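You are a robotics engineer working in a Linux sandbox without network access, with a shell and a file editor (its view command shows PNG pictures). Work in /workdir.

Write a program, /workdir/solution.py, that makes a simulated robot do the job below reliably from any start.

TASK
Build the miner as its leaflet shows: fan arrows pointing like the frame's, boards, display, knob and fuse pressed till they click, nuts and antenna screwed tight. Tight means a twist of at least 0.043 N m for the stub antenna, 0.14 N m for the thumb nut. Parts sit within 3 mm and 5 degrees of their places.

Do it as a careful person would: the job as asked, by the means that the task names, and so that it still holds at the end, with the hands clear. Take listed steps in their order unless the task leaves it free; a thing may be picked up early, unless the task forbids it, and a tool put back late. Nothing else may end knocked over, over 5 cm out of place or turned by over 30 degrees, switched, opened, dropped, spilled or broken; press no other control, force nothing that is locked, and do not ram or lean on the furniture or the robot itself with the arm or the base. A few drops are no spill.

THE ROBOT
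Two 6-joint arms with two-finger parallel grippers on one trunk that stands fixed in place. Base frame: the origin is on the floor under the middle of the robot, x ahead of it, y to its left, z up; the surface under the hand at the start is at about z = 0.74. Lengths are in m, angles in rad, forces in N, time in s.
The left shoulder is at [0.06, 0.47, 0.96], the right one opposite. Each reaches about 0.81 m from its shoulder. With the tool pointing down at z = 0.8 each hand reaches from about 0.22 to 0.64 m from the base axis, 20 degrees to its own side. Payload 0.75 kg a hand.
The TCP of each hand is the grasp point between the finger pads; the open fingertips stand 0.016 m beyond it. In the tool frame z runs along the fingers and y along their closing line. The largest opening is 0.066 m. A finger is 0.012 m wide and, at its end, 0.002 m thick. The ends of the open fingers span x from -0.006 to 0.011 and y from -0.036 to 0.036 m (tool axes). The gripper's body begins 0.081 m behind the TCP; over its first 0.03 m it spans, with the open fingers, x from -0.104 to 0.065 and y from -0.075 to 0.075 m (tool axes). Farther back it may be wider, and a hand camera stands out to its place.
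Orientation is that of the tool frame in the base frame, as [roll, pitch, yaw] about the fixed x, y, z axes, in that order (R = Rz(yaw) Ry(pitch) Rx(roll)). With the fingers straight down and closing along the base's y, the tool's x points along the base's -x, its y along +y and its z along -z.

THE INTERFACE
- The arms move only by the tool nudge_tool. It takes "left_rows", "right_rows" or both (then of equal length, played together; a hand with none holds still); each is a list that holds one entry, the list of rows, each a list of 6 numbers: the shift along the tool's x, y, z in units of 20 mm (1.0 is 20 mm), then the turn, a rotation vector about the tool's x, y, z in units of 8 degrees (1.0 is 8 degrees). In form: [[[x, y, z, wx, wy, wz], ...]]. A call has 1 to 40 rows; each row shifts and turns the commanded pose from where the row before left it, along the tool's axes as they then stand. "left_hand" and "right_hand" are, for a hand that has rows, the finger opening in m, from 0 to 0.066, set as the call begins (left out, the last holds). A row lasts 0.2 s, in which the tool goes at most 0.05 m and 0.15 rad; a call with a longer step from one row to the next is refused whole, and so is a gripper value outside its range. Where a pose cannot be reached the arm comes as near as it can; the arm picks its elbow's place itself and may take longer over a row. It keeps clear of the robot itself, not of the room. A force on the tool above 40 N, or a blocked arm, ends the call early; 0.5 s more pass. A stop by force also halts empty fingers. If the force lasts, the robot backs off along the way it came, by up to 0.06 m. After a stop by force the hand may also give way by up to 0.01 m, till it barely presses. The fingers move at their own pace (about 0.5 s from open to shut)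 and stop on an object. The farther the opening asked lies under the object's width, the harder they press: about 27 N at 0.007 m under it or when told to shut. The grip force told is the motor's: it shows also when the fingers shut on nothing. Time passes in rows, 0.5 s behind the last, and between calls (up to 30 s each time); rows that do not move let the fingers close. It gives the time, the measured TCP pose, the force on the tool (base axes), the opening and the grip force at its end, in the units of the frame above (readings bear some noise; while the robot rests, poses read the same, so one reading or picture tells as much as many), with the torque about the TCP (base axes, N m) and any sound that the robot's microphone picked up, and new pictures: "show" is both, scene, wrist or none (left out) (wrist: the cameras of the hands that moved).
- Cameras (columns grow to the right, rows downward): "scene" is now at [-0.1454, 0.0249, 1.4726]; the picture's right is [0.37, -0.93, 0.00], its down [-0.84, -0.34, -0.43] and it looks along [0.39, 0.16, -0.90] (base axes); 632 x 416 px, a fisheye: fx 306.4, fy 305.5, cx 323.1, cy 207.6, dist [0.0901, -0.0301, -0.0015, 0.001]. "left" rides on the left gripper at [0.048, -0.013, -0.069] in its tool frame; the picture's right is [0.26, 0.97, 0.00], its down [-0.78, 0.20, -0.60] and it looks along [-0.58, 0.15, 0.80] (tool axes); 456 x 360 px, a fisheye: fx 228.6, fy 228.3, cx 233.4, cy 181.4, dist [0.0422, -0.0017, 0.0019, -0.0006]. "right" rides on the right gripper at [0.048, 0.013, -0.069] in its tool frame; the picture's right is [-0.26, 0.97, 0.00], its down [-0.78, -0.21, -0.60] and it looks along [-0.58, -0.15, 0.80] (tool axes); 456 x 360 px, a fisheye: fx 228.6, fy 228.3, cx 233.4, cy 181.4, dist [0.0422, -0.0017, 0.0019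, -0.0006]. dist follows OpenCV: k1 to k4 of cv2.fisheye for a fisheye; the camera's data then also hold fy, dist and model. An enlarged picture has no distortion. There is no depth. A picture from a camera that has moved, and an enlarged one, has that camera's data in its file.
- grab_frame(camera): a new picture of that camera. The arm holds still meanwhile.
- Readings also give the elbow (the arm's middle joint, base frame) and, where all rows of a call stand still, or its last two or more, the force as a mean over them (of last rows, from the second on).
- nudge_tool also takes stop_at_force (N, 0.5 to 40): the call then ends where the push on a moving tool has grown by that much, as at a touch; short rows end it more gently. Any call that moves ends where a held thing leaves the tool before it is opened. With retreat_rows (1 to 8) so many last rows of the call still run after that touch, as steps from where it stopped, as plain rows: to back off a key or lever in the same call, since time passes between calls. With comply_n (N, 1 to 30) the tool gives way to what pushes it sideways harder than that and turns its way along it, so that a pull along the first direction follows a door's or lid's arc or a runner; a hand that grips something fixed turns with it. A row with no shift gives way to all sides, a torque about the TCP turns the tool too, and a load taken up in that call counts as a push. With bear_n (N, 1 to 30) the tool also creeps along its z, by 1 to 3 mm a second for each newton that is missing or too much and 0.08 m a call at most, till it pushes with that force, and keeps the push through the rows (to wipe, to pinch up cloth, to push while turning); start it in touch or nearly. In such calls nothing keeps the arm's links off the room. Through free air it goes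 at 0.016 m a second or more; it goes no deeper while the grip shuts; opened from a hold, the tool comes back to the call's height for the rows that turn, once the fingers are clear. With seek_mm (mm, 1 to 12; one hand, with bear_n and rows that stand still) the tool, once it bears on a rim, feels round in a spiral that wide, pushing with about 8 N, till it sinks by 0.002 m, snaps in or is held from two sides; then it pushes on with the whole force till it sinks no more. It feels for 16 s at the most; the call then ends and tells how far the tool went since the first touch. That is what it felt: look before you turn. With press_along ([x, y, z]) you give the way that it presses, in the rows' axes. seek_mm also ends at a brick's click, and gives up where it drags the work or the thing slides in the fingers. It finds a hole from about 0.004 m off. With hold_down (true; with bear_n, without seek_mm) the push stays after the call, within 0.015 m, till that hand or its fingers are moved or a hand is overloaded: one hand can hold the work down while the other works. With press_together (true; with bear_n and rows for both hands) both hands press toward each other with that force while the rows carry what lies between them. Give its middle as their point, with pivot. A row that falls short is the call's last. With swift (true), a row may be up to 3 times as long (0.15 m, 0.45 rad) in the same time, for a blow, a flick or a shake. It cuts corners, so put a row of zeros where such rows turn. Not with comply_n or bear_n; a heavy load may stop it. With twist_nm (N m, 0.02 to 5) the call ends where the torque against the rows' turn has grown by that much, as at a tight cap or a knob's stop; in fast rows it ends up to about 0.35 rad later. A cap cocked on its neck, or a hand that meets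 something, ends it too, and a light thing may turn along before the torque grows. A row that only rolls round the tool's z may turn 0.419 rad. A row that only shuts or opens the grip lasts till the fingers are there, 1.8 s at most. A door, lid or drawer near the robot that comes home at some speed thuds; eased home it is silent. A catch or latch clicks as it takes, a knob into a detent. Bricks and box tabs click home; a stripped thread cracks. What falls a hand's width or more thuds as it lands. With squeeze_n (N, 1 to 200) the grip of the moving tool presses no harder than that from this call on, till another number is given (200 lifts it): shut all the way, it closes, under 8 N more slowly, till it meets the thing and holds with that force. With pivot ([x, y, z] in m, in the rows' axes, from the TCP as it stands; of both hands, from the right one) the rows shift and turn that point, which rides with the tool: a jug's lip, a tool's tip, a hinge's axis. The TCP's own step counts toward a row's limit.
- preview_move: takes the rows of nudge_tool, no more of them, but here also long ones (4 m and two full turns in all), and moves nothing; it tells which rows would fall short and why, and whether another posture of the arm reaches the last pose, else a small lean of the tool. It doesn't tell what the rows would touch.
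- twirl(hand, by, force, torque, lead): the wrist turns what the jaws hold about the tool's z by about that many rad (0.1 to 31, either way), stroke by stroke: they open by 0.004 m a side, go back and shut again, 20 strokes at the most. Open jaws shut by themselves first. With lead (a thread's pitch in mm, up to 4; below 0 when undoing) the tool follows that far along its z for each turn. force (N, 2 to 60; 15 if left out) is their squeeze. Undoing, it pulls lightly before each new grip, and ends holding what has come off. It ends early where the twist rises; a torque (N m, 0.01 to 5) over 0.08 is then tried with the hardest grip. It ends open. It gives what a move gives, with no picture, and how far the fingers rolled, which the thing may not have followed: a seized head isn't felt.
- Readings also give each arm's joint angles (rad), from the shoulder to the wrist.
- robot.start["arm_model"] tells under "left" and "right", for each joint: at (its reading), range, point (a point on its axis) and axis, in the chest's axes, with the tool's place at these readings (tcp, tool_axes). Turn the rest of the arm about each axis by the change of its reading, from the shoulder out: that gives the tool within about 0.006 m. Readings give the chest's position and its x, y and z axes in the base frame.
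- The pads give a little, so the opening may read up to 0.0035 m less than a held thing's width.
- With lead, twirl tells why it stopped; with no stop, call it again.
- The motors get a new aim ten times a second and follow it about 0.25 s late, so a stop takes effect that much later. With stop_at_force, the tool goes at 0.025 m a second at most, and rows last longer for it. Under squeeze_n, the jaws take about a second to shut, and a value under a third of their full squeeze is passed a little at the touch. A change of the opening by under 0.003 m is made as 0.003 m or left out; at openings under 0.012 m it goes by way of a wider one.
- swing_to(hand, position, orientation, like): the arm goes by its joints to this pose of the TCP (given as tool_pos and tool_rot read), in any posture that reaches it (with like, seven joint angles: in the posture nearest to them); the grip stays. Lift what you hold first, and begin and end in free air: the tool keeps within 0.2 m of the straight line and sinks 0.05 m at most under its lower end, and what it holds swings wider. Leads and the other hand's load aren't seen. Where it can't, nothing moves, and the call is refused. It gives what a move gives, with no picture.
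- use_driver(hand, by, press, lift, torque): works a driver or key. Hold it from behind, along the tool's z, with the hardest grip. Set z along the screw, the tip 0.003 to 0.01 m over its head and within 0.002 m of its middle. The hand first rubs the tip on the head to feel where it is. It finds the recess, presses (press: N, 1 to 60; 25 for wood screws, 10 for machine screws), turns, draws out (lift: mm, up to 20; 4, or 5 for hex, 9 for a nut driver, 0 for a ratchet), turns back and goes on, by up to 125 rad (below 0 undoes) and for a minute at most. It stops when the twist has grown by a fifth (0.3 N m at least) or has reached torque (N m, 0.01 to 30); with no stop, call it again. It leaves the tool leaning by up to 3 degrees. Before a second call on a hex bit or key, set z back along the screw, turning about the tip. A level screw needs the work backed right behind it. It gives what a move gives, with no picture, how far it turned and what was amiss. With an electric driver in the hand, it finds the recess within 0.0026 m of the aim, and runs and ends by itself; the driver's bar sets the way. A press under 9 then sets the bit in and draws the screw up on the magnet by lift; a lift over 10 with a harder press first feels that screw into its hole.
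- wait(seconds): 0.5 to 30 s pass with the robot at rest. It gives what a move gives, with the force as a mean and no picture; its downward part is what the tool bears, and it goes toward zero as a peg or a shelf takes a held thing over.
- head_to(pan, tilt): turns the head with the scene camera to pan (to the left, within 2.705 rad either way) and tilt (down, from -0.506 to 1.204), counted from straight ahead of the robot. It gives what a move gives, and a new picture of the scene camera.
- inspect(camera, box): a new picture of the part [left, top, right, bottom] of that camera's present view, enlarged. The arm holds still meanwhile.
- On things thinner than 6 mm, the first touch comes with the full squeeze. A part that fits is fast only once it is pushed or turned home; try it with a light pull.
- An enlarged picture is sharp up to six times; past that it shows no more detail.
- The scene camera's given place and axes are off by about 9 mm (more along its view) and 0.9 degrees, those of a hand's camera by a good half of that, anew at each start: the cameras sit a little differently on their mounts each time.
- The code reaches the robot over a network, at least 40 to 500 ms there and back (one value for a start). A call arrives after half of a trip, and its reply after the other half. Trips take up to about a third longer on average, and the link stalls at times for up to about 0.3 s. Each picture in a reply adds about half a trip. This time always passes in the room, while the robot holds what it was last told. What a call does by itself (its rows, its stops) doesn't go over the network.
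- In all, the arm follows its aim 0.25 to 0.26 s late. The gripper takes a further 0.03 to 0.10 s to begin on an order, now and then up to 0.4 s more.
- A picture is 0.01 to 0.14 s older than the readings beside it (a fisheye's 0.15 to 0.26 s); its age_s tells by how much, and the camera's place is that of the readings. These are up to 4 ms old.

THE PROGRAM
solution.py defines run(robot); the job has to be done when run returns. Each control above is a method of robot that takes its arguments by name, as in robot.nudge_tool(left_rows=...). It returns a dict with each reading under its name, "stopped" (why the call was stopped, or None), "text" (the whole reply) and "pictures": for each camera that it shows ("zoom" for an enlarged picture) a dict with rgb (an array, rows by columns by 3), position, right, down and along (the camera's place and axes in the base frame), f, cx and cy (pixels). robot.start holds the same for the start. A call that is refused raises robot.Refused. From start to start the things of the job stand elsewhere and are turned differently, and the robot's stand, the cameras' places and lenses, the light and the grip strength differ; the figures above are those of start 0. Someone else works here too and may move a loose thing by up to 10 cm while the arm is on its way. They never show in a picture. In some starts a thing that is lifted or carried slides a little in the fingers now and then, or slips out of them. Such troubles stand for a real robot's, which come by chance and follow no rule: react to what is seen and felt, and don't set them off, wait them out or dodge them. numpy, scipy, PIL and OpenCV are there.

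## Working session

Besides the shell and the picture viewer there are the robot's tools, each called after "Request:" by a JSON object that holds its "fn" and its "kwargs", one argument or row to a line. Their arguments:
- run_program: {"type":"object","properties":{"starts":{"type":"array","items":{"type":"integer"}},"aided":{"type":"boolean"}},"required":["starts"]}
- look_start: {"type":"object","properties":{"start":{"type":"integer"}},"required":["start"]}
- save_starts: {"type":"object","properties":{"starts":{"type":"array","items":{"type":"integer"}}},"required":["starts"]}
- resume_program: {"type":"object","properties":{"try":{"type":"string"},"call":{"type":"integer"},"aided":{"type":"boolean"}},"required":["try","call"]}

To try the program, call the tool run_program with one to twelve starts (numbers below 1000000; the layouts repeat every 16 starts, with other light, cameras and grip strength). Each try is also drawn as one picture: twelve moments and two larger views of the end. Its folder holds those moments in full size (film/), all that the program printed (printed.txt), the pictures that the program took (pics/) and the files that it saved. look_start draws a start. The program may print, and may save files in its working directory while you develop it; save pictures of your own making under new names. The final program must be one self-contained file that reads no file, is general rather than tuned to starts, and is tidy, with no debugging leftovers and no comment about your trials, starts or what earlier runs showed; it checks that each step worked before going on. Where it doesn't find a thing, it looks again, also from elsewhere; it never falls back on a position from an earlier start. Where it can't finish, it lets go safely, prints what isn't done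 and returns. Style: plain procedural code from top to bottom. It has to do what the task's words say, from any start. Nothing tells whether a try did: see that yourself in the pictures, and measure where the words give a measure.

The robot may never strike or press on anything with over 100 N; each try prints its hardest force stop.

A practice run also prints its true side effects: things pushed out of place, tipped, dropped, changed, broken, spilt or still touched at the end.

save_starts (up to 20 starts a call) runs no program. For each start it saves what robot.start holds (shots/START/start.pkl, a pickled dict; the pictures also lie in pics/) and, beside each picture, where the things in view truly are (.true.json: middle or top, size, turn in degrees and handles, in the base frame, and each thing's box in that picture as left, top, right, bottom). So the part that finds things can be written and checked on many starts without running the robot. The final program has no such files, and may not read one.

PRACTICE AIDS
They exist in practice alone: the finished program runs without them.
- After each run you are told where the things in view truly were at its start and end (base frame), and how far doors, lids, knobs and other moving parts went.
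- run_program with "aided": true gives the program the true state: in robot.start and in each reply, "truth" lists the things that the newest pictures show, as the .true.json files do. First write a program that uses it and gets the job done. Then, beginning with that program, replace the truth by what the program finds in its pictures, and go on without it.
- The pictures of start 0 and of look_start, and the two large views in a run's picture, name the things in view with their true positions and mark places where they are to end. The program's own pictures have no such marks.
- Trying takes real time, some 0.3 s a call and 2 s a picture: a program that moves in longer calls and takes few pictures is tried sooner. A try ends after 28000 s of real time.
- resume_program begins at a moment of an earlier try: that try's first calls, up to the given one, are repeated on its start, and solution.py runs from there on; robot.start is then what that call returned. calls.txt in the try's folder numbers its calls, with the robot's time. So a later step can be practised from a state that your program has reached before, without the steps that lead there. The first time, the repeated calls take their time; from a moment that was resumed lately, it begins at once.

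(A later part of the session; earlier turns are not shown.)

```bash
cd /workdir && cat src/10_math.py src/20_solids.py src/30_models.py
```

```text
from functools import lru_cache
from itertools import permutations
from types import SimpleNamespace as Record

import cv2
import numpy as np
from scipy.linalg import block_diag
from scipy.spatial.transform import Rotation

MM = 0.001
DEG = np.pi / 180
TABLE = 0.74
UP = np.array([0.0, 0.0, 1.0])


class Trouble(Exception):
    """A step did not work."""


class Lost(Trouble):
    """A thing is not where it was last seen."""


class Slip(Lost):
    """A part has left the hand that held it."""


# ---------------------------------------------------------------- poses

def turn(axis, angle):
    R = np.zeros(np.shape(angle) + (3, 3))
    i, j = (axis + 1) % 3, (axis + 2) % 3
    R[..., axis, axis] = 1
    R[..., i, i] = R[..., j, j] = np.cos(angle)
    R[..., j, i] = np.sin(angle)
    R[..., i, j] = -R[..., j, i]
    return R


def rx(angle):
    return turn(0, angle)


def ry(angle):
    return turn(1, angle)


def rz(angle):
    return turn(2, angle)


def exp_rot(v):
    return cv2.Rodrigues(np.asarray(v, float))[0]


def log_rot(R):
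    return Rotation.from_matrix(R).as_rotvec()


def flipped(R):
    return np.swapaxes(R, -1, -2)


def pose(p=(0, 0, 0), R=np.eye(3)):
    T = np.zeros(np.broadcast_shapes(np.shape(p)[:-1], np.shape(R)[:-2]) + (4, 4))
    T[..., :3, :3], T[..., :3, 3], T[..., 3, 3] = R, p, 1
    return T


def at(x=0, y=0, z=0, R=np.eye(3)):
    """A pose whose place is given in millimetres."""
    return pose((x * MM, y * MM, z * MM), R)


def inv(T):
    R = flipped(T[..., :3, :3])
    return pose(-(R @ T[..., :3, 3:])[..., 0], R)


def apply(T, points):
    return np.asarray(points) @ T[:3, :3].T + T[:3, 3]


def moved(T, step):
    """T shifted by step[:3] and turned about its own origin by step[3:], both in the outer axes."""
    return pose(T[:3, 3] + step[:3], exp_rot(step[3:]) @ T[:3, :3])


def shifted(T, shift):
    return pose(T[..., :3, 3] + shift, T[..., :3, :3])


def raised(T, mm):
    return shifted(T, mm * MM * UP)


def gap(A, B):
    """The step that takes pose A to pose B."""
    return np.concatenate([B[..., :3, 3] - A[..., :3, 3], log_rot(B[..., :3, :3] @ flipped(A[..., :3, :3]))], axis=-1)


def carried(T, points):
    """The same points under each of several poses."""
    return points @ flipped(T[..., :3, :3]) + T[..., None, :3, 3]


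def heading(T):
    return np.arctan2(T[1, 0], T[0, 0])


def tilt(T):
    return np.arccos(np.clip(T[2, 2], -1, 1))


def wrap(a):
    return (a + np.pi) % (2 * np.pi) - np.pi


def norm(v):
    return np.linalg.norm(v, axis=-1)


def unit(v):
    return v / (norm(v)[..., None] + 1e-12)


def spread(mm, deg, R=np.eye(3)):
    """The covariance of a pose from its uncertainty along and about the axes R."""
    A = np.kron(np.eye(2), R)
    return A @ np.diag(np.r_[np.ones(3) * mm * MM, np.ones(3) * deg * DEG] ** 2) @ A.T


def lever(arm):
    """Turns a small step of a body into the step of a point that lies `arm` away on it."""
    A = np.eye(6)
    A[:3, 3:] = np.cross(arm, np.eye(3))
    return A



# ---------------------------------------------------------------- solids (given in millimetres)

def solid(colour, rings, axes="xyz", clear=False):
    """A convex body through rings of (u, v, w) corners; `axes` names what u, v and w are."""
    rings = np.array(rings, float)[:, :, [axes.index(a) for a in "xyz"]] * MM
    m, n = rings.shape[:2]
    after = np.roll(rings, -1, axis=1)
    sides = np.cross(after[1:] - rings[:-1], rings[1:] - after[:-1]).reshape(-1, 3)
    caps = np.cross(rings[[0, -1]], after[[0, -1]]).sum(1)
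    normals = unit(np.vstack([sides, caps]) * 1e9)
    points = np.vstack([rings[:-1].reshape(-1, 3), rings[[0, -1], 0]])
    normals *= np.sign(((points - rings.mean((0, 1))) * normals).sum(1))[:, None]
    face = np.arange((m - 1) * n).reshape(m - 1, n)
    band = np.vstack([np.full(n, face.size), face, np.full(n, face.size + 1)])
    return Record(colour=np.array(colour, float), clear=clear, corners=rings.reshape(-1, 3),
                  normals=normals, offsets=(points * normals).sum(1),
                  starts=np.vstack([rings.reshape(-1, 3), rings[:-1].reshape(-1, 3)]),
                  ends=np.vstack([after.reshape(-1, 3), rings[1:].reshape(-1, 3)]),
                  face_a=normals[np.r_[band[:-1].ravel(), face.ravel()]],
                  face_b=normals[np.r_[band[1:].ravel(), np.roll(face, 1, axis=1).ravel()]])


def prism(colour, outline, w0, w1, axes="xyz"):
    return solid(colour, [[(u, v, w) for u, v in outline] for w in (w0, w1)], axes)


def box(colour, x0, x1, y0, y1, z0, z1, bevel=0.0, clear=False):
    (x0, x1), (y0, y1) = sorted((x0, x1)), sorted((y0, y1))
    levels = [(z0, 0), (z1 - bevel, 0), (z1, bevel)] if bevel else [(z0, 0), (z1, 0)]
    return solid(colour, [[(x0 + b, y0 + b, z), (x1 - b, y0 + b, z), (x1 - b, y1 - b, z), (x0 + b, y1 - b, z)]
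                          for z, b in levels], clear=clear)


def rounded(u, v, radius):
    """The outline of a rectangle with round corners, from its half sizes."""
    return [(su * (u - radius) + radius * np.cos(a), sv * (v - radius) + radius * np.sin(a))
            for k, (su, sv) in enumerate(((1, 1), (-1, 1), (-1, -1), (1, -1)))
            for a in (k + np.linspace(0, 1, 5)) * np.pi / 2]


def lathe(colour, u, v, profile, axes="xyz", n=20):
    """A round body about the point (u, v), from its (height, radius) profile."""
    a = np.arange(n) * 2 * np.pi / n
    grow = 2 / (1 + np.cos(np.pi / n))
    return solid(colour, [np.c_[u + r * grow * np.cos(a), v + r * grow * np.sin(a), np.full(n, w)]
                          for w, r in profile], axes)


def spot(colour, u, v, w, radius, axes="xyz"):
    """A hole or a round mark in a face."""
    return lathe(colour, u, v, [(w - 0.03, radius), (w + 0.03, radius)], axes)


def arrow(colour, u, v, w, length, shaft, head, barb, axes="xyz"):
    u0, u1, u2 = u - length / 2, u + length / 2 - head, u + length / 2
    return [prism(colour, outline, w - 0.03, w + 0.03, axes) for outline in (
        [(u0, v - shaft), (u1, v - shaft), (u1, v + shaft), (u0, v + shaft)],
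        [(u1, v - barb), (u2, v), (u1, v + barb)])]


def socket(colour, x, y, z0, z1, outer, inner, bevel):
    """Four walls about a slot; `outer` and `inner` are half sizes."""
    return ([box(colour, x - outer[0], x + outer[0], y + s * inner[1], y + s * outer[1], z0, z1, bevel) for s in (1, -1)]
            + [box(colour, x + s * inner[0], x + s * outer[0], y - inner[1] - bevel, y + inner[1] + bevel, z0, z1, bevel)
               for s in (1, -1)])


def model(solids):
    m = Record(solids=solids)
    for name in ("starts", "ends", "face_a", "face_b", "corners"):
        setattr(m, name, np.vstack([getattr(s, name) for s in solids]))
    m.sharp = (m.face_a * m.face_b).sum(1) < 0.87
    m.edge_owner = np.repeat(np.arange(len(solids)), [len(s.starts) for s in solids])
    m.first = np.cumsum([0] + [len(s.corners) for s in solids])[:-1]
    m.low, m.high = m.corners.min(0), m.corners.max(0)
    m.middle = (m.low + m.high) / 2
    m.outline = np.array(np.meshgrid(*zip(m.low, m.high))).reshape(3, -1).T
    low, high = np.minimum.reduceat(m.corners, m.first), np.maximum.reduceat(m.corners, m.first)
    bulky = (high - low).min(1) > 0.1 * MM
    m.painted = ~bulky[m.edge_owner, None] * np.eye(3)[(high - low).argmin(1)][m.edge_owner]
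    m.centres, m.halves = (low + high)[bulky] / 2, (high - low)[bulky] / 2
    return m


def dotted(m, step):
    """Points along a model's sharp edges, about `step` millimetres apart."""
    points = np.vstack([np.linspace(a, b, int(norm(b - a) / (step * MM)) + 2)
                        for a, b in zip(m.starts[m.sharp], m.ends[m.sharp])])
    return points[np.unique(np.round(points / (0.5 * step * MM)), axis=0, return_index=True)[1]]


def placed(m, T):
    """The solids of a model, carried to the pose T."""
    R = T[:3, :3]
    return [Record(colour=s.colour, clear=s.clear, corners=apply(T, s.corners), starts=apply(T, s.starts),
                   ends=apply(T, s.ends), normals=s.normals @ R.T, offsets=s.offsets + s.normals @ R.T @ T[:3, 3],
                   face_a=s.face_a @ R.T, face_b=s.face_b @ R.T) for s in m.solids]


# ---------------------------------------------------------------- the things' shapes and colours

MAT, WHITE, CREAM, SILVER, STEEL = (105, 125, 100), (235, 228, 215), (235, 220, 185), (215, 205, 195), (170, 162, 152)
GREY, BLACK, FINGER, DARK = (85, 80, 78), (48, 45, 46), (22, 20, 18), (14, 12, 12)
GOLD, YELLOW, ORANGE, COPPER, RED = (215, 160, 50), (225, 175, 15), (195, 95, 35), (205, 105, 45), (160, 40, 35)
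GREEN, TEAL, GLASS, BLUE, NAVY = (45, 115, 60), (45, 150, 130), (110, 175, 155), (25, 65, 150), (28, 38, 58)
SEA, BRASS, PLATE = (10, 45, 85), (175, 145, 65), (140, 128, 122)
BOTH = (1, -1)


def finger_solids(opening):
    solids = []
    for s in BOTH:
        def ring(z, x0, x1, wide=None):
            inner = opening / 2 - 0.16 + (16 - z) * 0.106
            outer = opening / 2 + (wide or 0.94 + (16 - z) * 0.437)
            return [(x0, s * inner, z), (x1, s * inner, z), (x1, s * outer, z), (x0, s * outer, z)]

        solids += [solid(FINGER, [ring(14.8, -1.1, 9.0), ring(-4.15, -8.2, 12.9)]),
                   solid(FINGER, [ring(-4.15, -8.2, 2.6), ring(-36, -20.2, -12.4), ring(-58, -28.4, -20.6, 26.7)]),
                   solid(FINGER, [ring(-4.15, 2.6, 12.9), ring(-37.9, 9.4, 19.9)]),
                   solid(FINGER, [ring(-37.9, 9.4, 19.9), ring(-48.6, 16.2, 28.2, 26.7), ring(-64, 22.2, 28.2, 26.7)]),
                   box(FINGER, -18.7, 20.4, s * (opening / 2 + 7.9), s * (opening / 2 + 26.7), -79.7, -58.4),
                   box(FINGER, -18.7, 26.2, s * (opening / 2 + 7.9), s * (opening / 2 + 26.7), -65.2, -58.4)]
    return solids


@lru_cache(None)
def hand_model(side, opening):
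    return model(finger_solids(opening) + [
        box(FINGER, -22, 22, -75, 75, -112, -81), box(FINGER, -32, 32, -32, 32, -225, -112),
        box(FINGER, -108, -22, -28, 28, -165, -100), box(FINGER, 50, 66, -side * 26, side * 2, -112, -72)])


def frame_model():
    solids = [box(SILVER, -85, 85, -45, 45, 3.2, 6.2), prism(GREEN, rounded(46, 34, 2), 6.2, 7.55)]
    for y in (-22, 0, 22):
        solids += socket(CREAM, -14, y, 7.55, 15, (22.1, 3.8), (19.45, 1.1), 0.75)
        solids.append(box(BLACK, 14, 30, y - 4, y + 4, 7.55, 15))
    for a in BOTH:
        solids.append(box(BLACK, a * 53.1, a * 85, -30.5, 30.5, 6.2, 14))
        solids += arrow(YELLOW, a * 69, 0, 14, 16.3, 1.65, 8.25, 4.2)
        for y in (-22, 0, 22):
            solids.append(box(BLACK, a * 52.1, a * 56, y - 4, y + 4, 6.2, 53.9, 1.1))
            solids += [box(BLACK, a * 47.6, a * 53.1, y + b * 1.15, y + b * 4.35, 6.2, 53.9, 1.1) for b in BOTH]
        for b in BOTH:
            for x0, x1, y0, y1 in ((82.25, 85, 27.1, 45), (78.1, 83.3, 33, 45), (77, 79.15, 27.1, 45), (60.4, 78.1, 30.5, 45),
                                   (55, 61.5, 30.5, 37.6), (53.1, 56.1, 27.1, 37.6), (53.1, 61.5, 41.4, 45)):
                solids.append(box(BLACK, a * x0, a * x1, b * y0, b * y1, 6.2, 84, 0.85))
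            solids += arrow(YELLOW, a * 69, 57.9, b * 45, 22.4, 2.3, 11.3, 5.8, "xzy")
        solids.append(lathe(SILVER, a * 70, a * 38, [(84, 2.5), (90.8, 2.5), (92.45, 1.55)]))
    return model(solids)


FRAME = frame_model()


def fan_model():
    solids = [prism(WHITE, [(u, v + 30) for u, v in rounded(30, 30, 3)], -10, 10, "yzx")] + arrow(GREY, 0, 0, 60, 16, 1.6, 8, 4)
    for s in BOTH:
        solids.append(lathe(GREY, 0, 30, [(s * 10 - 0.03, 28), (s * 10 + 0.03, 28)], "yzx", 36))
        solids += [spot(GREY, a * 25, 30 + b * 25, s * 10, 1.8, "yzx") for a in BOTH for b in BOTH]
    return model(solids)


FAN = fan_model()
GUARD = model([box(SILVER, -32.5, 32.5, -1.25, 1.25, 0, 69)])
PANEL = model([box(GLASS, -60, 60, -1.5, 1.5, 0, 76.9, clear=True), box(TEAL, -52, 52, -1.6, 1.6, 70, 77)])


def board_model():
    solids = [box(NAVY, -51.5, 51.5, -0.85, 0.85, 7, 63.4), box(NAVY, -33, 5, -0.85, 0.85, 0, 7),
              box(SILVER, -44.25, 44.25, -10.9, -0.85, 10, 47.6)]
    for a in BOTH:
        solids += [box(GOLD, a * 25, a * 35, -3.5, 3.5, 56.6, 64.3), lathe(GOLD, a * 30, 0, [(64.3, 1.9), (70.1, 1.9), (72, 0.75)])]
        solids += [box(DARK, a * x - 4, a * x + 4, 0.85, 1.8, z - 4, z + 4) for x in (11, 33) for z in (17.1, 37.4)]
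    return model(solids)


BOARD = board_model()
BAR = model([prism(COPPER, rounded(30, 6, 1.5), 0, 8)] + [spot(DARK, x, 0, 8, 2.4) for x in (-22, 0, 22)])
BOARD_HOLES = ((-28, 16), (6, 16), (-28, -16), (28, -16))


def fuse_socket(colour, x, y, z0, z1):
    return socket(colour, x, y, z0, z1, (11.6, 4.6), (8.1, 1.1), 0.6)


def display_socket(colour, post_colour, x, y, z0, z1, posts):
    return (socket(colour, x, y, z0, z1, (8.2, 3), (6.5, 1.25), 0.85)
            + [lathe(post_colour, x + u, y + v, [(z0, 2), (z1, 2)]) for u, v in posts])


def deck_model():
    solids = [prism(SILVER, rounded(85, 45, 3), 0, 2), box(BLACK, -33.8, 33.8, 26.2, 33.8, 20, 27.9, 0.75),
              lathe(GOLD, -64, 24, [(2, 4.9), (5, 4.9)]), lathe(GOLD, -64, 24, [(5, 2.9), (9.3, 2.9), (10.3, 1.9)])]
    for a in BOTH:
        solids += [spot(DARK, a * 70, a * 38, 2, 2.8), box(BLACK, a * 25, a * 32, 26.2, 33.8, 2, 20)]
    for x, y in BOARD_HOLES:
        solids += [lathe(GOLD, x - 6, y - 16, [(2, 3), (8, 3)]), lathe(GOLD, x - 6, y - 16, [(8, 1.4), (11.3, 1.4), (12.5, 0.4)])]
    return model(solids + fuse_socket(BLACK, 59, -22, 2, 12))


DECK = deck_model()
NUT = model([lathe(GOLD, 0, 0, [(0, 5), (4, 5)]), lathe(GOLD, 0, 0, [(4, 9.9), (13, 9.9)], n=24), spot(DARK, 0, 0, 13, 2.75)])
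CONTROL = model([prism(RED, rounded(32, 20, 2), 0, 1.6), box(STEEL, 14, 26, -4, 8, 1.6, 7),
                 lathe(STEEL, 20, 2, [(7, 2.9), (15.7, 2.9), (17.1, 1.85)])]
                + [spot(GREY, x, y, 1.6, 1.7) for x, y in BOARD_HOLES]
                + display_socket(BLACK, WHITE, -10, 6, 1.6, 8.6, ((-14, -13), (14, -13))))
DISPLAY = model([box(GOLD, -6.1, 6.1, 5.4, 6.6, 0, 6), box(SEA, -18, 18, -10, 10, 6, 7.2),
                 box(BLUE, -17, 17, -9, 9, 7.2, 12), box(DARK, -15, 15, -7.7, 3.1, 11.97, 12.03)])
KNOB = model([lathe(BLACK, 0, 0, [(0, 7.9), (13.3, 7.9)], n=24), lathe(SILVER, 0, 0, [(13.3, 6.5), (13.6, 6.5)], n=24)])
ANTENNA = model([lathe(BRASS, 0, 0, [(0, 6.4), (8, 6.4)], n=16),
                 lathe(BLACK, 0, 0, [(8, 6.3), (26, 6.3), (53.7, 4.3), (56, 2.9)], n=16)])
FUSE = model([box(YELLOW, -9.55, 9.55, -2.5, 2.5, 6.4, 18.7)] + [box(SILVER, a * 2.15, a * 7.5, -0.4, 0.4, 0, 6.4) for a in BOTH])


def rack_model(length, width, height, slots):
    """A plate with two slotted posts for each (place, half length, half thickness) of `slots`."""
    solids = [box(PLATE, -length, length, -width, width, 0, 4)]
    for y, reach, half in slots:
        for a in BOTH:
            solids.append(box(ORANGE, a * reach, a * (reach + 3.1), y - half - 3, y + half + 3, 4, height))
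            solids += [box(ORANGE, a * (reach - 4.2), a * reach, y + b * half, y + b * (half + 3), 4, height) for b in BOTH]
    return model(solids)


PANEL_RACK = rack_model(68, 58, 24, [(-42, 33.4, 1.6), (-14, 33.4, 1.6), (14, 60.9, 1.8), (42, 60.9, 1.8)])
BOARD_RACK = rack_model(59.4, 52, 28, [(y, 52.3, 1.2) for y in (-36, 0, 36)])
HOLDER = model([box(ORANGE, -30, 30, -50, 50, 0, 3)] + fuse_socket(ORANGE, 0, 30, 3, 12)
               + display_socket(ORANGE, ORANGE, 0, -34, 3, 11.3, ((-12, 13), (12, 13))))


def cradle_model(length, width):
    walls = [box(ORANGE, a * (length - 6), a * length, -width, width, 0, 12) for a in BOTH]
    return model(walls + [box(ORANGE, 6 - length, length - 6, -width, width, 0, 2)])


DECK_CRADLE, CONTROL_CRADLE = cradle_model(60, 28), cradle_model(22, 11)
```

```bash
cd /workdir && cat src/40_vision.py src/50_kin.py src/52_kinds.py
```

```text
# ---------------------------------------------------------------- fitting models to pictures

CHANNELS = np.array([[0.5, 0.6, 0.4], [2.0, -2.0, 0.0], [0.8, 0.8, -1.6]], np.float32)


def tones(rgb):
    """Brightness and two colour differences, on a scale that also resolves dark things."""
    return np.sqrt(np.asarray(rgb, np.float32) / 255 + 0.004) @ CHANNELS.T


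def camera_pose(picture):
    u, _, v = np.linalg.svd(np.array([picture["right"], picture["down"], picture["along"]]).T)
    return pose(picture["position"], u @ v)


def make_shot(picture, T):
    """An enlarged picture with the pose T of its camera."""
    return Record(rgb=picture["rgb"], tones=tones(cv2.GaussianBlur(picture["rgb"].astype(np.float32), (0, 0), 0.7)),
                  f=picture["f"], centre=np.array([picture["cx"], picture["cy"]]), T=T,
                  size=np.array(picture["rgb"].shape[1::-1]), smaller={})


def reduced(shot, k):
    if k == 1:
        return shot
    w, h = shot.size // k
    small = cv2.resize(shot.tones[:h * k, :w * k], (int(w), int(h)), interpolation=cv2.INTER_AREA)
    return Record(tones=cv2.GaussianBlur(small, (0, 0), 0.6), f=shot.f / k, centre=(shot.centre + 0.5) / k - 0.5,
                  T=shot.T, size=np.array([w, h]))


def pixels(shot, points):
    c = apply(inv(shot.T), points)
    return shot.centre + shot.f * c[..., :2] / np.maximum(c[..., 2:], 0.005)


def rays(shot, uv):
    """Directions through pixels, scaled to one unit of depth."""
    uv = np.atleast_2d(uv)
    return np.c_[(uv - shot.centre) / shot.f, np.ones(len(uv))] @ shot.T[:3, :3].T


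def on_level(shot, uv, z):
    d = rays(shot, uv)
    return shot.T[:3, 3] + d * ((z - shot.T[2, 3]) / np.minimum(d[:, 2], -1e-3))[:, None]


def cast(scene, shot, uv):
    """Depth, expected colour and owner of what the (model, pose) pairs of a scene show at these pixels."""
    depth, owner = np.full(len(uv), np.inf), np.full(len(uv), -1)
    colour = np.tile(np.array(MAT, float), (len(uv), 1))
    world, panes = rays(shot, uv), []
    u, v = uv.T.copy()
    for k, (m, T) in enumerate(scene):
        corners = pixels(shot, apply(T, m.corners))
        low, high = np.minimum.reduceat(corners, m.first), np.maximum.reduceat(corners, m.first)
        near = np.flatnonzero((uv >= low.min(0)).all(1) & (uv <= high.max(0)).all(1))
        if not len(near):
            continue
        inside = ((u[near] >= low[:, :1]) & (u[near] <= high[:, :1]) & (v[near] >= low[:, 1:]) & (v[near] <= high[:, 1:]))
        eye, local = apply(inv(T), shot.T[:3, 3]), world[near] @ T[:3, :3]
        for j in np.flatnonzero(inside.any(1)):
            s, i = m.solids[j], near[inside[j]]
            slope = s.normals @ local[inside[j]].T
            t = (s.offsets - s.normals @ eye)[:, None] / np.where(np.abs(slope) < 1e-9, 1e-9, slope)
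            entry = np.where(slope < 0, t, -np.inf)
            t_in = entry.max(0)
            hit = (t_in < np.where(slope >= 0, t, np.inf).min(0)) & (t_in > 0) & (t_in < depth[i])
            if s.clear:
                panes.append((i[hit], t_in[hit], s.colour))
            elif hit.any():
                upward = s.normals[entry[:, hit].argmax(0)] @ T[2, :3]
                i = i[hit]
                depth[i], owner[i] = t_in[hit], k
                colour[i] = s.colour * (0.5 + 0.5 * np.maximum(upward, 0) ** 3)[:, None]
    for i, t, tint in panes:
        i = i[t < depth[i]]
        colour[i] = 0.8 * colour[i] + 0.2 * tint
    return depth, colour, owner


def edge_samples(m, T, shot, others=(), count=700, veils=()):
    """Points on the edges that the picture should show, with their normals and expected change of tone."""
    eye = apply(inv(T), shot.T[:3, 3]) - m.starts
    front_a, front_b = (m.face_a * eye).sum(1) > 0, (m.face_b * eye).sum(1) > 0
    grazing = m.painted.any(1) & (np.abs((m.painted * unit(eye)).sum(1)) < 0.3)
    edges = np.flatnonzero(((front_a != front_b) | (front_a & m.sharp)) & ~grazing)
    a, b = pixels(shot, apply(T, m.starts[edges])), pixels(shot, apply(T, m.ends[edges]))
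    length = np.minimum(norm(b - a), 3 * shot.size[0])
    length *= (np.maximum(a, b) > 0).all(1) & (np.minimum(a, b) < shot.size).all(1)
    marks = np.arange(0.5, length.sum(), max(2.0, length.sum() / (3 * count)))
    j = np.searchsorted(np.cumsum(length), marks)
    t = 1 - (np.cumsum(length)[j] - marks) / length[j]
    points = m.starts[edges[j]] + t[:, None] * (m.ends - m.starts)[edges[j]]
    uv, normal = pixels(shot, apply(T, points)), unit((b - a)[j])[:, ::-1] * (1, -1)
    z = apply(inv(shot.T) @ T, points)[:, 2]
    keep = np.flatnonzero((uv > 3).all(1) & (uv < shot.size - 4).all(1) & (z > 0.02))
    uv, normal, z = uv[keep], normal[keep], z[keep]
    depth, colour, owner = cast([(m, T), *others, *veils], shot, np.vstack([uv, uv - 1.2 * normal, uv + 1.2 * normal]))
    before, after = tones(colour).reshape(3, -1, 3)[1:]
    change = after - before
    seen = (depth[:len(uv)] > z - 0.25 * MM - z / shot.f) & (norm(change) > 0.03)
    owner = owner.reshape(3, -1)
    seen &= (owner <= len(others)).all(0)
    seen = np.flatnonzero(seen)
    seen = seen[np.unique(np.linspace(0, len(seen) - 1, min(count, len(seen))).astype(int))]
    trust, normal = np.minimum(norm(change[seen]) / 0.2, 1.0), normal[seen]
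    rarity = (((normal @ normal.T) ** 16) @ trust / (trust.sum() + 1e-9) + 0.02) ** -0.6
    return Record(points=points[keep[seen]], uv=uv[seen], normal=normal, change=unit(change[seen]),
                  trust=trust * rarity * trust.sum() / (trust @ rarity + 1e-9), edge=edges[j[keep[seen]]], t=t[keep[seen]])


def edge_candidates(e, shot, reach):
    """Where the picture has an edge across each sample: (sample, offset in pixels, strength)."""
    steps = np.arange(-reach - 2, reach + 3)
    profile = 0
    for aside in (-1.2, 0, 1.2):
        p = (e.uv + aside * e.normal[:, ::-1] * (1, -1))[:, None] + steps[:, None] * e.normal[:, None]
        profile = profile + cv2.remap(shot.tones, p.astype(np.float32), None, cv2.INTER_LINEAR,
                                      borderMode=cv2.BORDER_REPLICATE) / 3
    slope = (profile[:, 2:] - profile[:, :-2]) / 2
    along = (slope * e.change[:, None]).sum(2)
    size = np.sqrt((slope ** 2 * (1, 0.5, 0.5)).sum(2))
    left, mid, right = size[:, :-2], size[:, 1:-1], size[:, 2:]
    i, s = np.nonzero((mid > left) & (mid >= right) & (mid > 0.006))
    offset = s - reach + 0.5 * (left - right)[i, s] / (left - 2 * mid + right)[i, s]
    agree = along[i, s + 1] / norm(slope[i, s + 1])
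    return i, offset, mid[i, s] ** 2 / (mid[i, s] ** 2 + 0.018 ** 2) * np.clip(0.45 + 0.65 * agree, 0.08, 1)


def edge_slopes(e, T, shot):
    """How far each sample moves along its normal, in pixels, for a step of the pose."""
    world = apply(T, e.points)
    c = apply(inv(shot.T), world)
    g = np.c_[e.normal, -(e.normal * c[:, :2]).sum(1) / c[:, 2]] * (shot.f / c[:, 2:]) @ shot.T[:3, :3].T
    return np.c_[g, np.cross(world - T[:3, 3], g)]


def snap(m, T, shot, prior, cov, reach, others=(), veils=(), count=600):
    """One round of pulling the model's edges onto the picture's within `reach` pixels."""
    e = edge_samples(m, T, shot, others, count, veils)
    total, trust = len(e.uv), e.trust
    if total < 12:
        return Record(T=T, score=0.0, info=np.zeros((6, 6)), count=total)
    J, (i, offset, strength) = edge_slopes(e, T, shot), edge_candidates(e, shot, reach)
    firm, drift, step = np.linalg.inv(cov), gap(prior, T), np.zeros(6)
    share = trust * min(1.0, 150 / total)
    for width in np.r_[np.geomspace(reach / 2.2, 0.7, 9), 0.7, 0.7]:
        match = strength * np.exp(-0.5 * ((offset - (J @ step)[i]) / width) ** 2)
        weight = match * strength / (np.bincount(i, match * strength, total)[i] + 0.15)
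        info = J.T @ (J * (share * np.bincount(i, weight, total))[:, None]) / (2 * width) ** 2
        pull = J.T @ (share * np.bincount(i, weight * offset, total)) / (2 * width) ** 2
        step = np.linalg.solve(info + firm, pull - firm @ drift)
    best = np.zeros(total)
    np.maximum.at(best, i, strength * np.exp(-0.5 * (offset - (J @ step)[i]) ** 2))
    return Record(T=moved(T, step), score=best @ trust / trust.sum(), info=info, count=total)


def slide(m, T, shot, reach, others=(), veils=(), keep=1):
    """The best poses found by shifting the model's outline across the picture by up to `reach` pixels."""
    e = edge_samples(m, T, shot, others, 260, veils)
    if len(e.uv) < 12:
        return []
    if not hasattr(shot, "slopes"):
        shot.slopes = np.concatenate([cv2.Sobel(shot.tones, cv2.CV_32F, a, 1 - a) / 8 for a in (1, 0)], axis=2)
    padded = cv2.copyMakeBorder(shot.slopes, reach, reach, reach, reach, cv2.BORDER_CONSTANT)
    windows = np.lib.stride_tricks.sliding_window_view(padded, (2 * reach + 1,) * 2, (0, 1))
    u, v = np.round(e.uv).astype(int).T
    wanted = (e.normal[:, :, None] * e.change[:, None]).reshape(-1, 6).astype(np.float32)
    along = np.maximum(np.einsum("ncij,nc->nij", windows[v, u], wanted), 0)
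    score = np.tensordot(e.trust, along / (along + 0.03), 1) / e.trust.sum()
    peaks = np.argwhere(score >= cv2.dilate(score, np.ones((5, 5))))
    peaks = peaks[np.argsort(-score[tuple(peaks.T)])[:keep]]
    depth = apply(inv(shot.T) @ T, e.points)[:, 2].mean()
    return [(score[i, j], shifted(T, shot.T[:3, :2] @ (j - reach, i - reach) * depth / shot.f)) for i, j in peaks]


def grain(shot, point):
    """The size of a pixel at a point, in millimetres."""
    return max(apply(inv(shot.T), point)[2], 0.04) / shot.f / MM


def coarse(shot, point, mm):
    """The picture, reduced till a pixel at the point is about `mm` wide."""
    k = int(np.clip(round(mm / grain(shot, point)), 1, 10))
    if k not in shot.smaller:
        shot.smaller[k] = reduced(shot, k)
    return shot.smaller[k]


def fit(m, prior, cov, shot, slack, others=(), veils=()):
    """The pose of a model that is expected near `prior`, at most about `slack` millimetres off."""
    middle, size = apply(prior, m.middle), norm(m.high - m.low) / MM
    found, pixel = Record(T=prior), min(slack / 5, size / 50)
    if slack > 5 * max(pixel, grain(shot, middle)) or slack > 3:
        small = coarse(shot, middle, min(slack / 12, size / 40))
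        pixel = grain(small, middle)
        starts = [T for _, T in slide(m, prior, small, int(slack / pixel) + 2, others, veils, 2)] or [prior]
        found = max((snap(m, T, small, prior, cov, 6, others, veils, 300) for T in starts), key=lambda f: f.score)
    finest = max(grain(shot, middle), 0.16)
    for pixel in np.geomspace(max(pixel, finest), finest, int(np.log2(max(pixel / finest, 1)) + 1.5)):
        found = snap(m, found.T, coarse(shot, middle, pixel), prior, cov, 5, others, veils, 400)
    return snap(m, found.T, coarse(shot, middle, finest), prior, cov, 3, others, veils)


# ---------------------------------------------------------------- the arms' geometry

SHOULDER = np.array([0.06, 0.47, 0.96])
UPPER_ARM = np.array([0.05955, 0.0, 0.3])
FOREARM, HAND = 0.3, 0.2
LOWEST_JOINTS = np.array([-1.9, -1.0, 0.42, -1.6, 0.25, -2.98])
HIGHEST_JOINTS = np.array([1.9, 1.19, 2.7, 1.6, 2.14, 2.98])
SAG = np.array([2.4, 1.7]) * DEG
PLAY = np.array([0.2, 0.7, 0.27, 0.2, 0.15, 0.25]) * DEG
LEAST_STROKE = np.array([0.45, 0.8, 0.6, 0.5, 0.5, 0.5]) * DEG
STROKE = 2.7
STIFFNESS = np.array([80, 215, 230, 60, 85, 20])
MOST_BIAS = np.r_[4 * MM, 4 * MM, 9 * MM, [1.5 * DEG] * 3]
FINGERTIPS = at(4, 0, 14.8)


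def shoulder(side):
    return SHOULDER * (1, side, 1)


def linkage(side, q):
    """Elbow, wrist and tool pose for joint angles; `side` is 1 on the left and -1 on the right."""
    q = np.moveaxis(q, -1, 0)
    upper = rz(-side * q[0]) @ ry(q[1])
    fore = upper @ ry(q[2] - np.pi / 2)
    elbow = shoulder(side) + upper @ UPPER_ARM
    wrist = elbow + FOREARM * fore[..., 0]
    R = fore @ rx(-side * q[3]) @ ry(q[4]) @ rx(-side * q[5]) @ ry(np.pi / 2)
    return elbow, wrist, pose(wrist + HAND * R[..., 2], R)


def tool_at(side, q):
    return linkage(side, q)[2]


def joints_for(side, T):
    """The joint angles for tool poses; the arm is stretched out toward those that lie too far."""
    d = T[..., :3, 3] - HAND * T[..., :3, 2] - shoulder(side)
    upper, crook = norm(UPPER_ARM), np.arctan2(UPPER_ARM[0], UPPER_ARM[2])
    span = np.clip(norm(d), 0.05, upper + FOREARM - 1e-6)
    q0 = -side * np.arctan2(d[..., 1], d[..., 0])
    q1 = (np.arctan2(norm(d[..., :2]), d[..., 2]) - crook
          - np.arccos((upper ** 2 + span ** 2 - FOREARM ** 2) / (2 * upper * span)))
    q2 = np.pi + crook - np.arccos((upper ** 2 + FOREARM ** 2 - span ** 2) / (2 * upper * FOREARM))
    M = flipped(rz(-side * q0) @ ry(q1 + q2 - np.pi / 2)) @ T[..., :3, :3] @ ry(-np.pi / 2)
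    return np.stack([q0, q1, q2, -side * np.arctan2(M[..., 1, 0], -M[..., 2, 0]), np.arccos(np.clip(M[..., 0, 0], -1, 1)),
                     -side * np.arctan2(M[..., 0, 1], M[..., 0, 2])], axis=-1)


def true_tool(arm, q):
    """Where the tool really is when the joints read q."""
    return arm.base @ tool_at(arm.side, q + arm.offsets)


def posture(arm, T):
    """What the joints have to read for the tool to really be at T."""
    return joints_for(arm.side, inv(arm.base) @ T) - arm.offsets


def leeway(arm, q):
    """How far a posture is from the nearest limit, in radians; below zero it is out of reach."""
    both = np.minimum(q, q + arm.offsets), np.maximum(q, q + arm.offsets)
    return np.minimum(both[0] - LOWEST_JOINTS, HIGHEST_JOINTS - both[1]).min(-1)


def sag(side, q):
    """How far shoulder and elbow hang below their command."""
    elbow, wrist, T = linkage(side, q)
    load, hang = (wrist + T[..., :3, 3]) / 2, np.zeros(np.shape(q))
    hang[..., 1] = SAG[0] * norm((load - shoulder(side))[..., :2])
    hang[..., 2] = SAG[1] * norm((load - elbow)[..., :2])
    return hang


def pointing_down(yaw, lean=0.0):
    """The tool's axes with its x toward `yaw` and its fingers leaning toward its x."""
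    return rz(yaw) @ rx(np.pi) @ ry(lean)


# ---------------------------------------------------------------- how each part is held and where it belongs

LEANS = (0, -10, 10, -20, 20, -30, 30, -38, 38, -46, 46)


def grasps(width, x, y, z, closings, leans=LEANS, ahead=0.0, lying=pose(), fine=True):
    """Grasps with the fingertips over (x, y) and their lowest corner at the height z of a part at the pose `lying`.

    Those that are not `fine` serve only to move it on the table."""
    return [(inv(lying) @ at(x, y, z + 5 * abs(np.sin(lean * DEG)), pointing_down(yaw * DEG, lean * DEG))
             @ at(ahead) @ inv(FINGERTIPS), width, fine) for yaw in closings for lean in leans]


def kind(name, m, holds, turns=1, base=None, seats=(), depth=0, pins=((0, 0, 0),), drop=0, rests=(pose(),), push=0, twist=0,
         run=0, pitch=0.8):
    """A sort of part, which looks the same after each of `turns` even turns and lies on the table at the poses `rests`.

    It goes to the `seats` on its `base`, where its `pins` enter `depth` millimetres higher up. There it is let go
    `drop` millimetres short, or it needs a push or a twist."""
    poses, widths, fine = map(np.array, zip(*holds))
    return Record(name=name, model=m, dots=dotted(m, 6), grasps=poses, widths=widths, fine=fine, base=base,
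                  seats=np.array(seats), turns=at(R=rz(np.arange(turns) * 2 * np.pi / turns)), depth=depth,
                  pins=np.array(pins) * MM, drop=drop, rests=rests, push=push, twist=twist, run=run, pitch=pitch)


FUSE_FLAT = at(0, 12.5, 2.5, rx(90 * DEG))
DISPLAY_AT_REST = at(0, 0, -2.1, rx(21.3 * DEG))
KINDS = {k.name: k for k in (
    kind("frame", FRAME, grasps(7.6, 0, 0, 9, (0, 180), LEANS[:5])),
    kind("fan", FAN, grasps(20, 0, 0, 45, (90, -90)), 1, "frame", [at(a * 66.55, 0, 14) for a in BOTH], 70,
         ((0, -30, 0), (0, 30, 0)), drop=1),
    kind("fan guard", GUARD, grasps(2.5, 0, 0, 59, (0,), LEANS[:7]), 2, "frame",
         [at(a * 80.7, 0, 14, rz(90 * DEG)) for a in BOTH], 70, ((-32, 0, 0), (32, 0, 0)), drop=4, rests=()),
    kind("hash board", BOARD, grasps(1.7, -5, 0, 51, (0, 180), LEANS[:5]), 1, "frame", [at(0, y, 10.5) for y in (0, 22, -22)], 36.4,
         ((-51, 0, 7), (51, 0, 7)), rests=(), push=34),
    kind("bus bar", BAR, grasps(12, 0, 0, 1.5, (0,)), 2, "frame", [at(a * 30, 0, 74.8, rz(90 * DEG)) for a in BOTH], 7.7,
         ((-22, 0, 0), (22, 0, 0))),
    kind("side panel", PANEL, grasps(3.2, 0, 0, 63, (0,), LEANS[:9]), 2, "frame", [at(0, a * 39.5, 6.2) for a in BOTH], 77.8,
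         ((-60, 0, 0), (60, 0, 0)), drop=2, rests=()),
    kind("deck", DECK, grasps(7.6, 0, 30, 14, (0, 180)), 1, "frame", [at(0, 0, 84)], 8.4, ((-70, -38, 0), (70, 38, 0))),
    kind("thumb nut", NUT, grasps(19.8, 0, 0, 5.5, (0,), ahead=1.5), 18, "deck", [at(a * 70, a * 38, 2) for a in BOTH], 6.4,
         twist=0.14, run=36),
    kind("control board", CONTROL, grasps(6, -10, 6, 2.6, (0, 180), LEANS[:7]), 1, "deck", [at(-6, -16, 8.4)], 4.1,
         ((-28, 16, 0), (28, -16, 0)), push=30),
    kind("display", DISPLAY, grasps(36, 0, 3, 4.5, (90, -90))
         + grasps(20, 0, -2.8, 1.5, (0, 180), lying=DISPLAY_AT_REST, fine=False), 1, "control board", [at(-10, 0, 3.2)], 5.6,
         ((-6, 6, 0), (6, 6, 0)), rests=(DISPLAY_AT_REST,), push=30),
    kind("knob", KNOB, grasps(15.8, 0, 0, 3, (0,), ahead=1), 18, "control board", [at(20, 2, 8)], 9.1, push=30),
    kind("antenna", ANTENNA, grasps(12.6, 0, 0, 11, (0,), ahead=1.5), 18, "deck", [at(-64, 24, 5)], 5.3, twist=0.043, run=18),
    kind("fuse", FUSE, grasps(5, 0, 0, 9, (0,), LEANS[:5]) + grasps(19.1, 0, 0, 9, (90,), LEANS[:5])
         + grasps(19.1, 0, 1, 0.7, (90, -90), lying=FUSE_FLAT), 2, "deck", [at(59, -22, 5.5)], 6.5, ((-7, 0, 0), (7, 0, 0)),
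         rests=(FUSE_FLAT,), push=30))}
```

```bash
cd /workdir && cat src/55_motion.py src/60_sight.py src/62_locate.py
```

```text
# ---------------------------------------------------------------- talking to the robot

def read_pose(reply, name):
    return pose(reply[name + "_tool_pos"], Rotation.from_euler("xyz", reply[name + "_tool_rot"]).as_matrix())


def take_readings(job, reply):
    for arm in job.arms:
        told = np.delete(reply[arm.name + "_joint angles"], 2)
        solved = joints_for(arm.side, read_pose(reply, arm.name))
        arm.q = solved if np.abs(solved - told).max() < 1.0 * DEG else told
        arm.opening = reply[arm.name + "_opening"] / MM
        arm.squeeze = reply[arm.name + "_finger_force"]
        arm.force = np.array(reply[arm.name + "_contact_force"])
        arm.twist = reply[arm.name + "_torque"][2]


def call(job, control, **arguments):
    reply = getattr(job.robot, control)(**arguments)
    called(job, control, arguments, reply)  #D
    if control != "inspect":
        take_readings(job, reply)
    return reply


def tool(arm):
    return true_tool(arm, arm.q)


def other(job, arm):
    return job.arms[arm is job.arms[0]]


# ---------------------------------------------------------------- moving an arm

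def on_grid(T):
    """A pose as the robot stores it, so that the commanded pose can be followed without drift."""
    angles = np.round(Rotation.from_matrix(T[:3, :3]).as_euler("xyz"), 3)
    return np.round(T[:3, 3], 4), angles


def aim_pose(arm, aim):
    p, angles = on_grid(tool_at(arm.side, aim))
    return pose(p, Rotation.from_euler("xyz", angles).as_matrix())


def rows_to(A, B):
    step = gap(A, B)
    n = int(max(norm(step[:3]) / 0.048, norm(step[3:]) / 0.145)) + 1
    rows = []
    for k in range(n):
        R = moved(A, step * k / n)[:3, :3]
        rows.append(np.r_[R.T @ step[:3] / 0.02, R.T @ step[3:] / (8 * DEG)] / n)
    return rows


def play(job, arm, aims, rest=1, opening=None, **options):
    """Commands the joint angles `aims`, a row each, and then stands still for `rest` rows."""
    rows = []
    for aim in aims:
        rows += rows_to(aim_pose(arm, arm.aim), aim_pose(arm, aim))
        arm.aim = aim
    rows += [np.zeros(6)] * rest
    if opening is not None:
        options[arm.name + "_hand"] = float(np.clip(opening, 0, 66)) * MM
    while rows:
        reply = call(job, "nudge_tool", **{arm.name + "_rows": [np.array(rows[:40]).tolist()]}, **options)
        rows = rows[40:]
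        if reply["stopped"]:
            lose_aim(arm)
            break
    return reply


def lose_aim(arm):
    """After the robot has moved the command by itself, it is known only from the readings."""
    arm.goal, arm.lead, arm.sure = arm.q.copy(), np.zeros(6), False
    arm.aim = arm.goal - sag(arm.side, arm.goal)


def lead_to(arm, q):
    """The command for the next posture, which lies ahead of it by the joints' sag and friction."""
    arm.lead = np.clip(arm.lead + 3 * (q - arm.goal), -PLAY, PLAY)
    arm.goal = q
    return q - sag(arm.side, q) + arm.lead


def check_grip(arm, reply):
    if arm.held and (arm.opening < arm.width - 6 or "left the" in (reply["stopped"] or "")):
        raise Slip("the %s has slipped from the %s hand" % (arm.held.kind.name, arm.name))


def glide(job, arm, q):
    """Goes straight to a posture by the joints, which is exact and also makes the commanded pose known."""
    aim = lead_to(arm, q)
    p, angles = on_grid(tool_at(arm.side, aim))
    try:
        reply = call(job, "swing_to", hand=arm.name, position=p.tolist(), orientation=angles.tolist(),
                     like=np.insert(aim, 2, 0).tolist())
        arm.aim, arm.sure = aim, True
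        if reply["stopped"]:
            lose_aim(arm)
    except job.robot.Refused as e:
        log('  REFUSED', e)  #D
        reply = play(job, arm, [aim])
    check_grip(arm, reply)


def follow(job, arm, path, calm=False, **options):
    """Takes the joints through a path of postures.

    With `calm` the command falls back at the end, so that the arm does not creep on while pictures are taken."""
    aims = [lead_to(arm, q) for q in path]
    if calm:
        aims += [aims[-1]] * 3 + [aims[-1] - 0.8 * arm.lead]
        arm.lead = 0.2 * arm.lead
    check_grip(arm, play(job, arm, aims, **options))


def eased(n):
    t = np.arange(1, n + 1) / n
    return t - 0.8 * np.sin(2 * np.pi * t) / (2 * np.pi)


def straight(arm, start, T, pace):
    """The postures of a straight line between two tool poses, about `pace` millimetres apart."""
    step = gap(start, T)
    n = int(max(norm(step[:3]) / (pace * MM), norm(step[3:]) / min(0.08, pace * DEG))) + 1
    return posture(arm, np.array([moved(start, t * step) for t in eased(n)]))


def line(job, arm, *stations, pace=8, **options):
    """Goes in straight lines through some tool poses."""
    path = np.vstack([straight(arm, A, B, pace) for A, B in zip((true_tool(arm, arm.goal), *stations), stations)])
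    if leeway(arm, path).min() < -0.1:
        raise Trouble("a straight move leaves the arm's reach")
    follow(job, arm, path, **options)


def set_fingers(job, arm, opening, rows=4, **options):
    return play(job, arm, [], rest=rows, opening=opening, **options)


def nudge(job, arm, shift):
    glide(job, arm, posture(arm, shifted(true_tool(arm, arm.goal), shift * MM)))


def lack(arm, T, points):
    """How far some points of the tool are beside, and how far over, where they would be at the pose T, in millimetres."""
    error = (apply(tool(arm), points) - apply(T, points)) / MM
    return norm(error[:, :2]).max(), error[:, 2].mean()


def arrive(job, arm, T, points, within):
    """Comes down to the tool pose T, again and again, till the readings put `points` where they belong.

    Each stroke turns every joint through its friction in the same way, so what it lacks repeats and can be learnt."""
    down = posture(arm, T) - posture(arm, raised(T, 9))
    way = np.where((down < -0.1 * DEG) & (np.arange(6) != 1), -1, 1)
    stroke = way * np.maximum(way * down, LEAST_STROKE)
    for k in range(10):
        q = posture(arm, moved(T, arm.bias))
        glide(job, arm, q - stroke)
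        glide(job, arm, q)
        aside, over = lack(arm, T, points)
        log('    arrive', k, round(over, 1), round(aside, 1))  #D
        if aside < within * (1 + 0.1 * k) and abs(over) < 1.2:
            return
        arm.bias = np.clip(arm.bias + max(1 / (k + 1), 0.3) * gap(tool(arm), T), -MOST_BIAS, MOST_BIAS)


def bear(job, arm, q, force, **options):
    """Commands the posture q and as much beyond it as the joints give way when the tool pushes with `force`."""
    reached = tool_at(arm.side, q + np.vstack([np.zeros(6), 1e-5 * np.eye(6)]))
    tips = carried(reached, FINGERTIPS[None, :3, 3])[:, 0]
    torque = (tips[1:] - tips[0]) @ force / 1e-5
    aim = q - sag(arm.side, q) + torque / STIFFNESS + np.clip(torque / STIFFNESS, -PLAY, PLAY)
    return play(job, arm, arm.aim + eased(3)[:, None] * (aim - arm.aim), **options)

# ---------------------------------------------------------------- taking pictures

def make_eye(name, picture, arm=None, reply=None):
    """A camera. `mount` is where it is said to sit, on its hand or in the room, and `error` what that is off by."""
    mount = camera_pose(picture) if arm is None else inv(read_pose(reply, name)) @ camera_pose(picture)
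    lens = {key: picture[key] for key in ("f", "fy", "cx", "cy", "dist")}
    return Record(name=name, arm=arm, mount=mount, error=np.zeros(6), size=np.array(picture["rgb"].shape[1::-1]), **lens)


def eye_pose(eye, q=None, mount=None):
    T = moved(eye.mount if mount is None else mount, eye.error)
    return T if eye.arm is None else true_tool(eye.arm, eye.arm.q if q is None else q) @ T


def wide_pixels(eye, T, points):
    c = apply(inv(T), points)
    off = norm(c[..., :2]) + 1e-9
    angle = np.arctan2(off, c[..., 2])
    bent = angle * (1 + sum(k * angle ** (2 * n + 2) for n, k in enumerate(eye.dist)))
    return (eye.cx, eye.cy) + c[..., :2] * (bent / off)[..., None] * (eye.f, eye.fy)


def shoot(job, eye, points, margin=10):
    """An enlarged picture of these points with `margin` millimetres round them, or None if they are out of view."""
    T = eye_pose(eye)
    uv = wide_pixels(eye, T, np.atleast_2d(points))
    half = np.ptp(uv, axis=0).max() / 2 + margin * MM * eye.f / norm(points - T[:3, 3]).mean()
    half = np.clip(half, eye.size[0] / 12, 0.4 * eye.size[1])
    centre = (uv.min(0) + uv.max(0)) / 2
    if (centre < 0).any() or (centre > eye.size).any():
        return None
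    centre = np.clip(centre, half, eye.size - half)
    area = np.round(np.r_[centre - half, centre + half]).astype(int).tolist()
    picture = call(job, "inspect", camera=eye.name, box=area)["pictures"]["zoom"]
    q = None if eye.arm is None else eye.arm.q.copy()
    mount = eye.mount if eye.arm is None else inv(tool_at(eye.arm.side, q)) @ camera_pose(picture)
    shot = make_shot(picture, eye_pose(eye, q, mount))
    shot.eye, shot.q, shot.mount = eye, q, mount
    return shot


def hands(job):
    """Both hands as (model, pose) pairs."""
    return [(hand_model(arm.side, round(arm.opening)), tool(arm)) for arm in job.arms]


# ---------------------------------------------------------------- calibration

ARM_DOUBT = np.r_[[6 * MM] * 3, [0.5 * DEG] * 3, [2.2 * DEG] * 6]
EYE_DOUBT = np.r_[[7 * MM] * 3, [0.7 * DEG] * 3]


def record_sighting(job, shot, found, mark):
    """Keeps a fit of landmark number `mark`, or of the hand's own fingers if that is None."""
    jitter = lever(found.T[:3, 3] - shot.T[:3, 3])
    cov = (np.linalg.inv(found.info + np.linalg.inv(spread(30, 20))) + spread(0.12, 0.12)
           + jitter @ spread(0.1, 0.02) @ jitter.T)
    job.sightings.append(Record(eye=shot.eye, q=shot.q, mount=shot.mount, seen=inv(shot.T) @ found.T, mark=mark,
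                                weight=np.linalg.cholesky(np.linalg.inv(cov)).T))


def set_calibration(job, x):
    job.calibration = x
    for k, arm in enumerate(job.arms):
        pivot = pose(shoulder(arm.side))
        arm.base, arm.offsets = moved(pivot, x[12 * k:12 * k + 6]) @ inv(pivot), x[12 * k + 6:12 * k + 12]
    for k, eye in enumerate(job.eyes):
        eye.error = x[24 + 6 * k:30 + 6 * k]


def landmark(job, mark):
    x, y, yaw = job.calibration[42 + 3 * mark:45 + 3 * mark]
    return pose((x, y, TABLE), rz(yaw))


def add_landmark(job, T):
    job.calibration = np.r_[job.calibration, T[:2, 3], heading(T)]
    return (len(job.calibration) - 45) // 3


def misfits(job, x):
    set_calibration(job, x)
    seen = np.array([eye_pose(s.eye, s.q, s.mount) @ s.seen for s in job.sightings])
    known = np.array([true_tool(s.eye.arm, s.q) if s.mark is None else landmark(job, s.mark) for s in job.sightings])
    return (np.array([s.weight for s in job.sightings]) @ gap(known, seen)[..., None])[..., 0]


def calibrate(job):
    """Finds the errors of arms and cameras that bring all sightings into agreement."""
    x = job.calibration
    firm = np.r_[1 / ARM_DOUBT, 1 / ARM_DOUBT, np.tile(1 / EYE_DOUBT, 3), np.full(len(x) - 42, 0.01)] ** 2
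    for softness in (1e6, 400, 30, 12):
        r = misfits(job, x)
        J = np.array([(misfits(job, x + 1e-6 * d) - r).ravel() / 1e-6 for d in np.eye(len(x))])
        w = np.repeat(1 / (1 + (r ** 2).sum(1) / softness), 6)
        x = x - np.linalg.solve((J * w) @ J.T + np.diag(firm), (J * w) @ r.ravel() + firm * x)
    return norm(misfits(job, x))


# ---------------------------------------------------------------- measuring from several sides

def sought(m, T, cov, slack):
    return Record(model=m, T=T, cov=cov, slack=slack, score=0.0)


def camera_doubt(arm, shot, point):
    """How far a camera may disagree with the arm about things near a point."""
    if shot.eye is not arm.eye:
        return spread(1.5, 0.4)
    A = lever(point - shot.T[:3, 3])
    return A @ spread(0.3, 0.15) @ A.T


def evidence(item, shot, cov, others, veils):
    """What one shot says about the step from an item's expected pose: (weight matrix, weighted step, the fit)."""
    found = fit(item.model, item.T, cov, shot, item.slack, others, veils)
    ray = found.T[:3, 3] - shot.T[:3, 3]
    coarseness = MM / norm(item.model.high - item.model.low)
    depth = np.r_[0.2 * coarseness * ray, 0, 0, 0]
    soften = np.linalg.inv(np.eye(6) + found.info @ (spread(0.12, 0.6 * coarseness / DEG) + np.outer(depth, depth)))
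    belief = np.clip((found.score - 0.2) / 0.3, 0.01, 1) ** 2
    return belief * soften @ found.info, belief * soften @ (found.info + np.linalg.inv(cov)) @ gap(item.T, found.T), found


def locate(job, arm, shots, items, around=()):
    """Corrects the poses of the items, as this arm reckons places, by what the shots show.

    Each camera may be a little off, but by the same for all that it shows; a shot that contradicts the rest fades out."""
    n, point, terms = len(items), items[0].T[:3, 3], []
    doubts = [camera_doubt(arm, shot, point) for shot in shots]
    firm = block_diag(*[np.linalg.inv(cov) for cov in [item.cov for item in items] + doubts])
    for k, shot in enumerate(shots):
        for j, item in enumerate(items):
            H, A = np.zeros((6, len(firm))), lever(item.T[:3, 3] - point)
            H[:, 6 * j:6 * j + 6], H[:, 6 * (n + k):6 * (n + k) + 6] = np.eye(6), A
            others = [(o.model, o.T) for o in items if o is not item] + list(around)
            info, pull, found = evidence(item, shot, item.cov + A @ doubts[k] @ A.T, others, hands(job))
            terms.append(Record(H=H, info=info, pull=pull, step=gap(item.T, found.T), weight=1.0, found=found, item=item))
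    for softness in (400, 60, 20, 12, 12, 12):
        cov = np.linalg.inv(firm + sum(t.weight * t.H.T @ t.info @ t.H for t in terms))
        x = cov @ sum(t.weight * t.H.T @ t.pull for t in terms)
        for t in terms:
            t.weight = 1 / (1 + (t.H @ x - t.step) @ t.info @ (t.H @ x - t.step) / softness)
    for j, item in enumerate(items):
        item.step = x[6 * j:6 * j + 6]
        item.T = moved(item.T, item.step)
        item.score = max([t.found.score for t in terms if t.item is item and t.found.count >= 40 and t.weight > 0.3] + [0.0])
    log_locate(job, shots, items, terms, around)  #D
```

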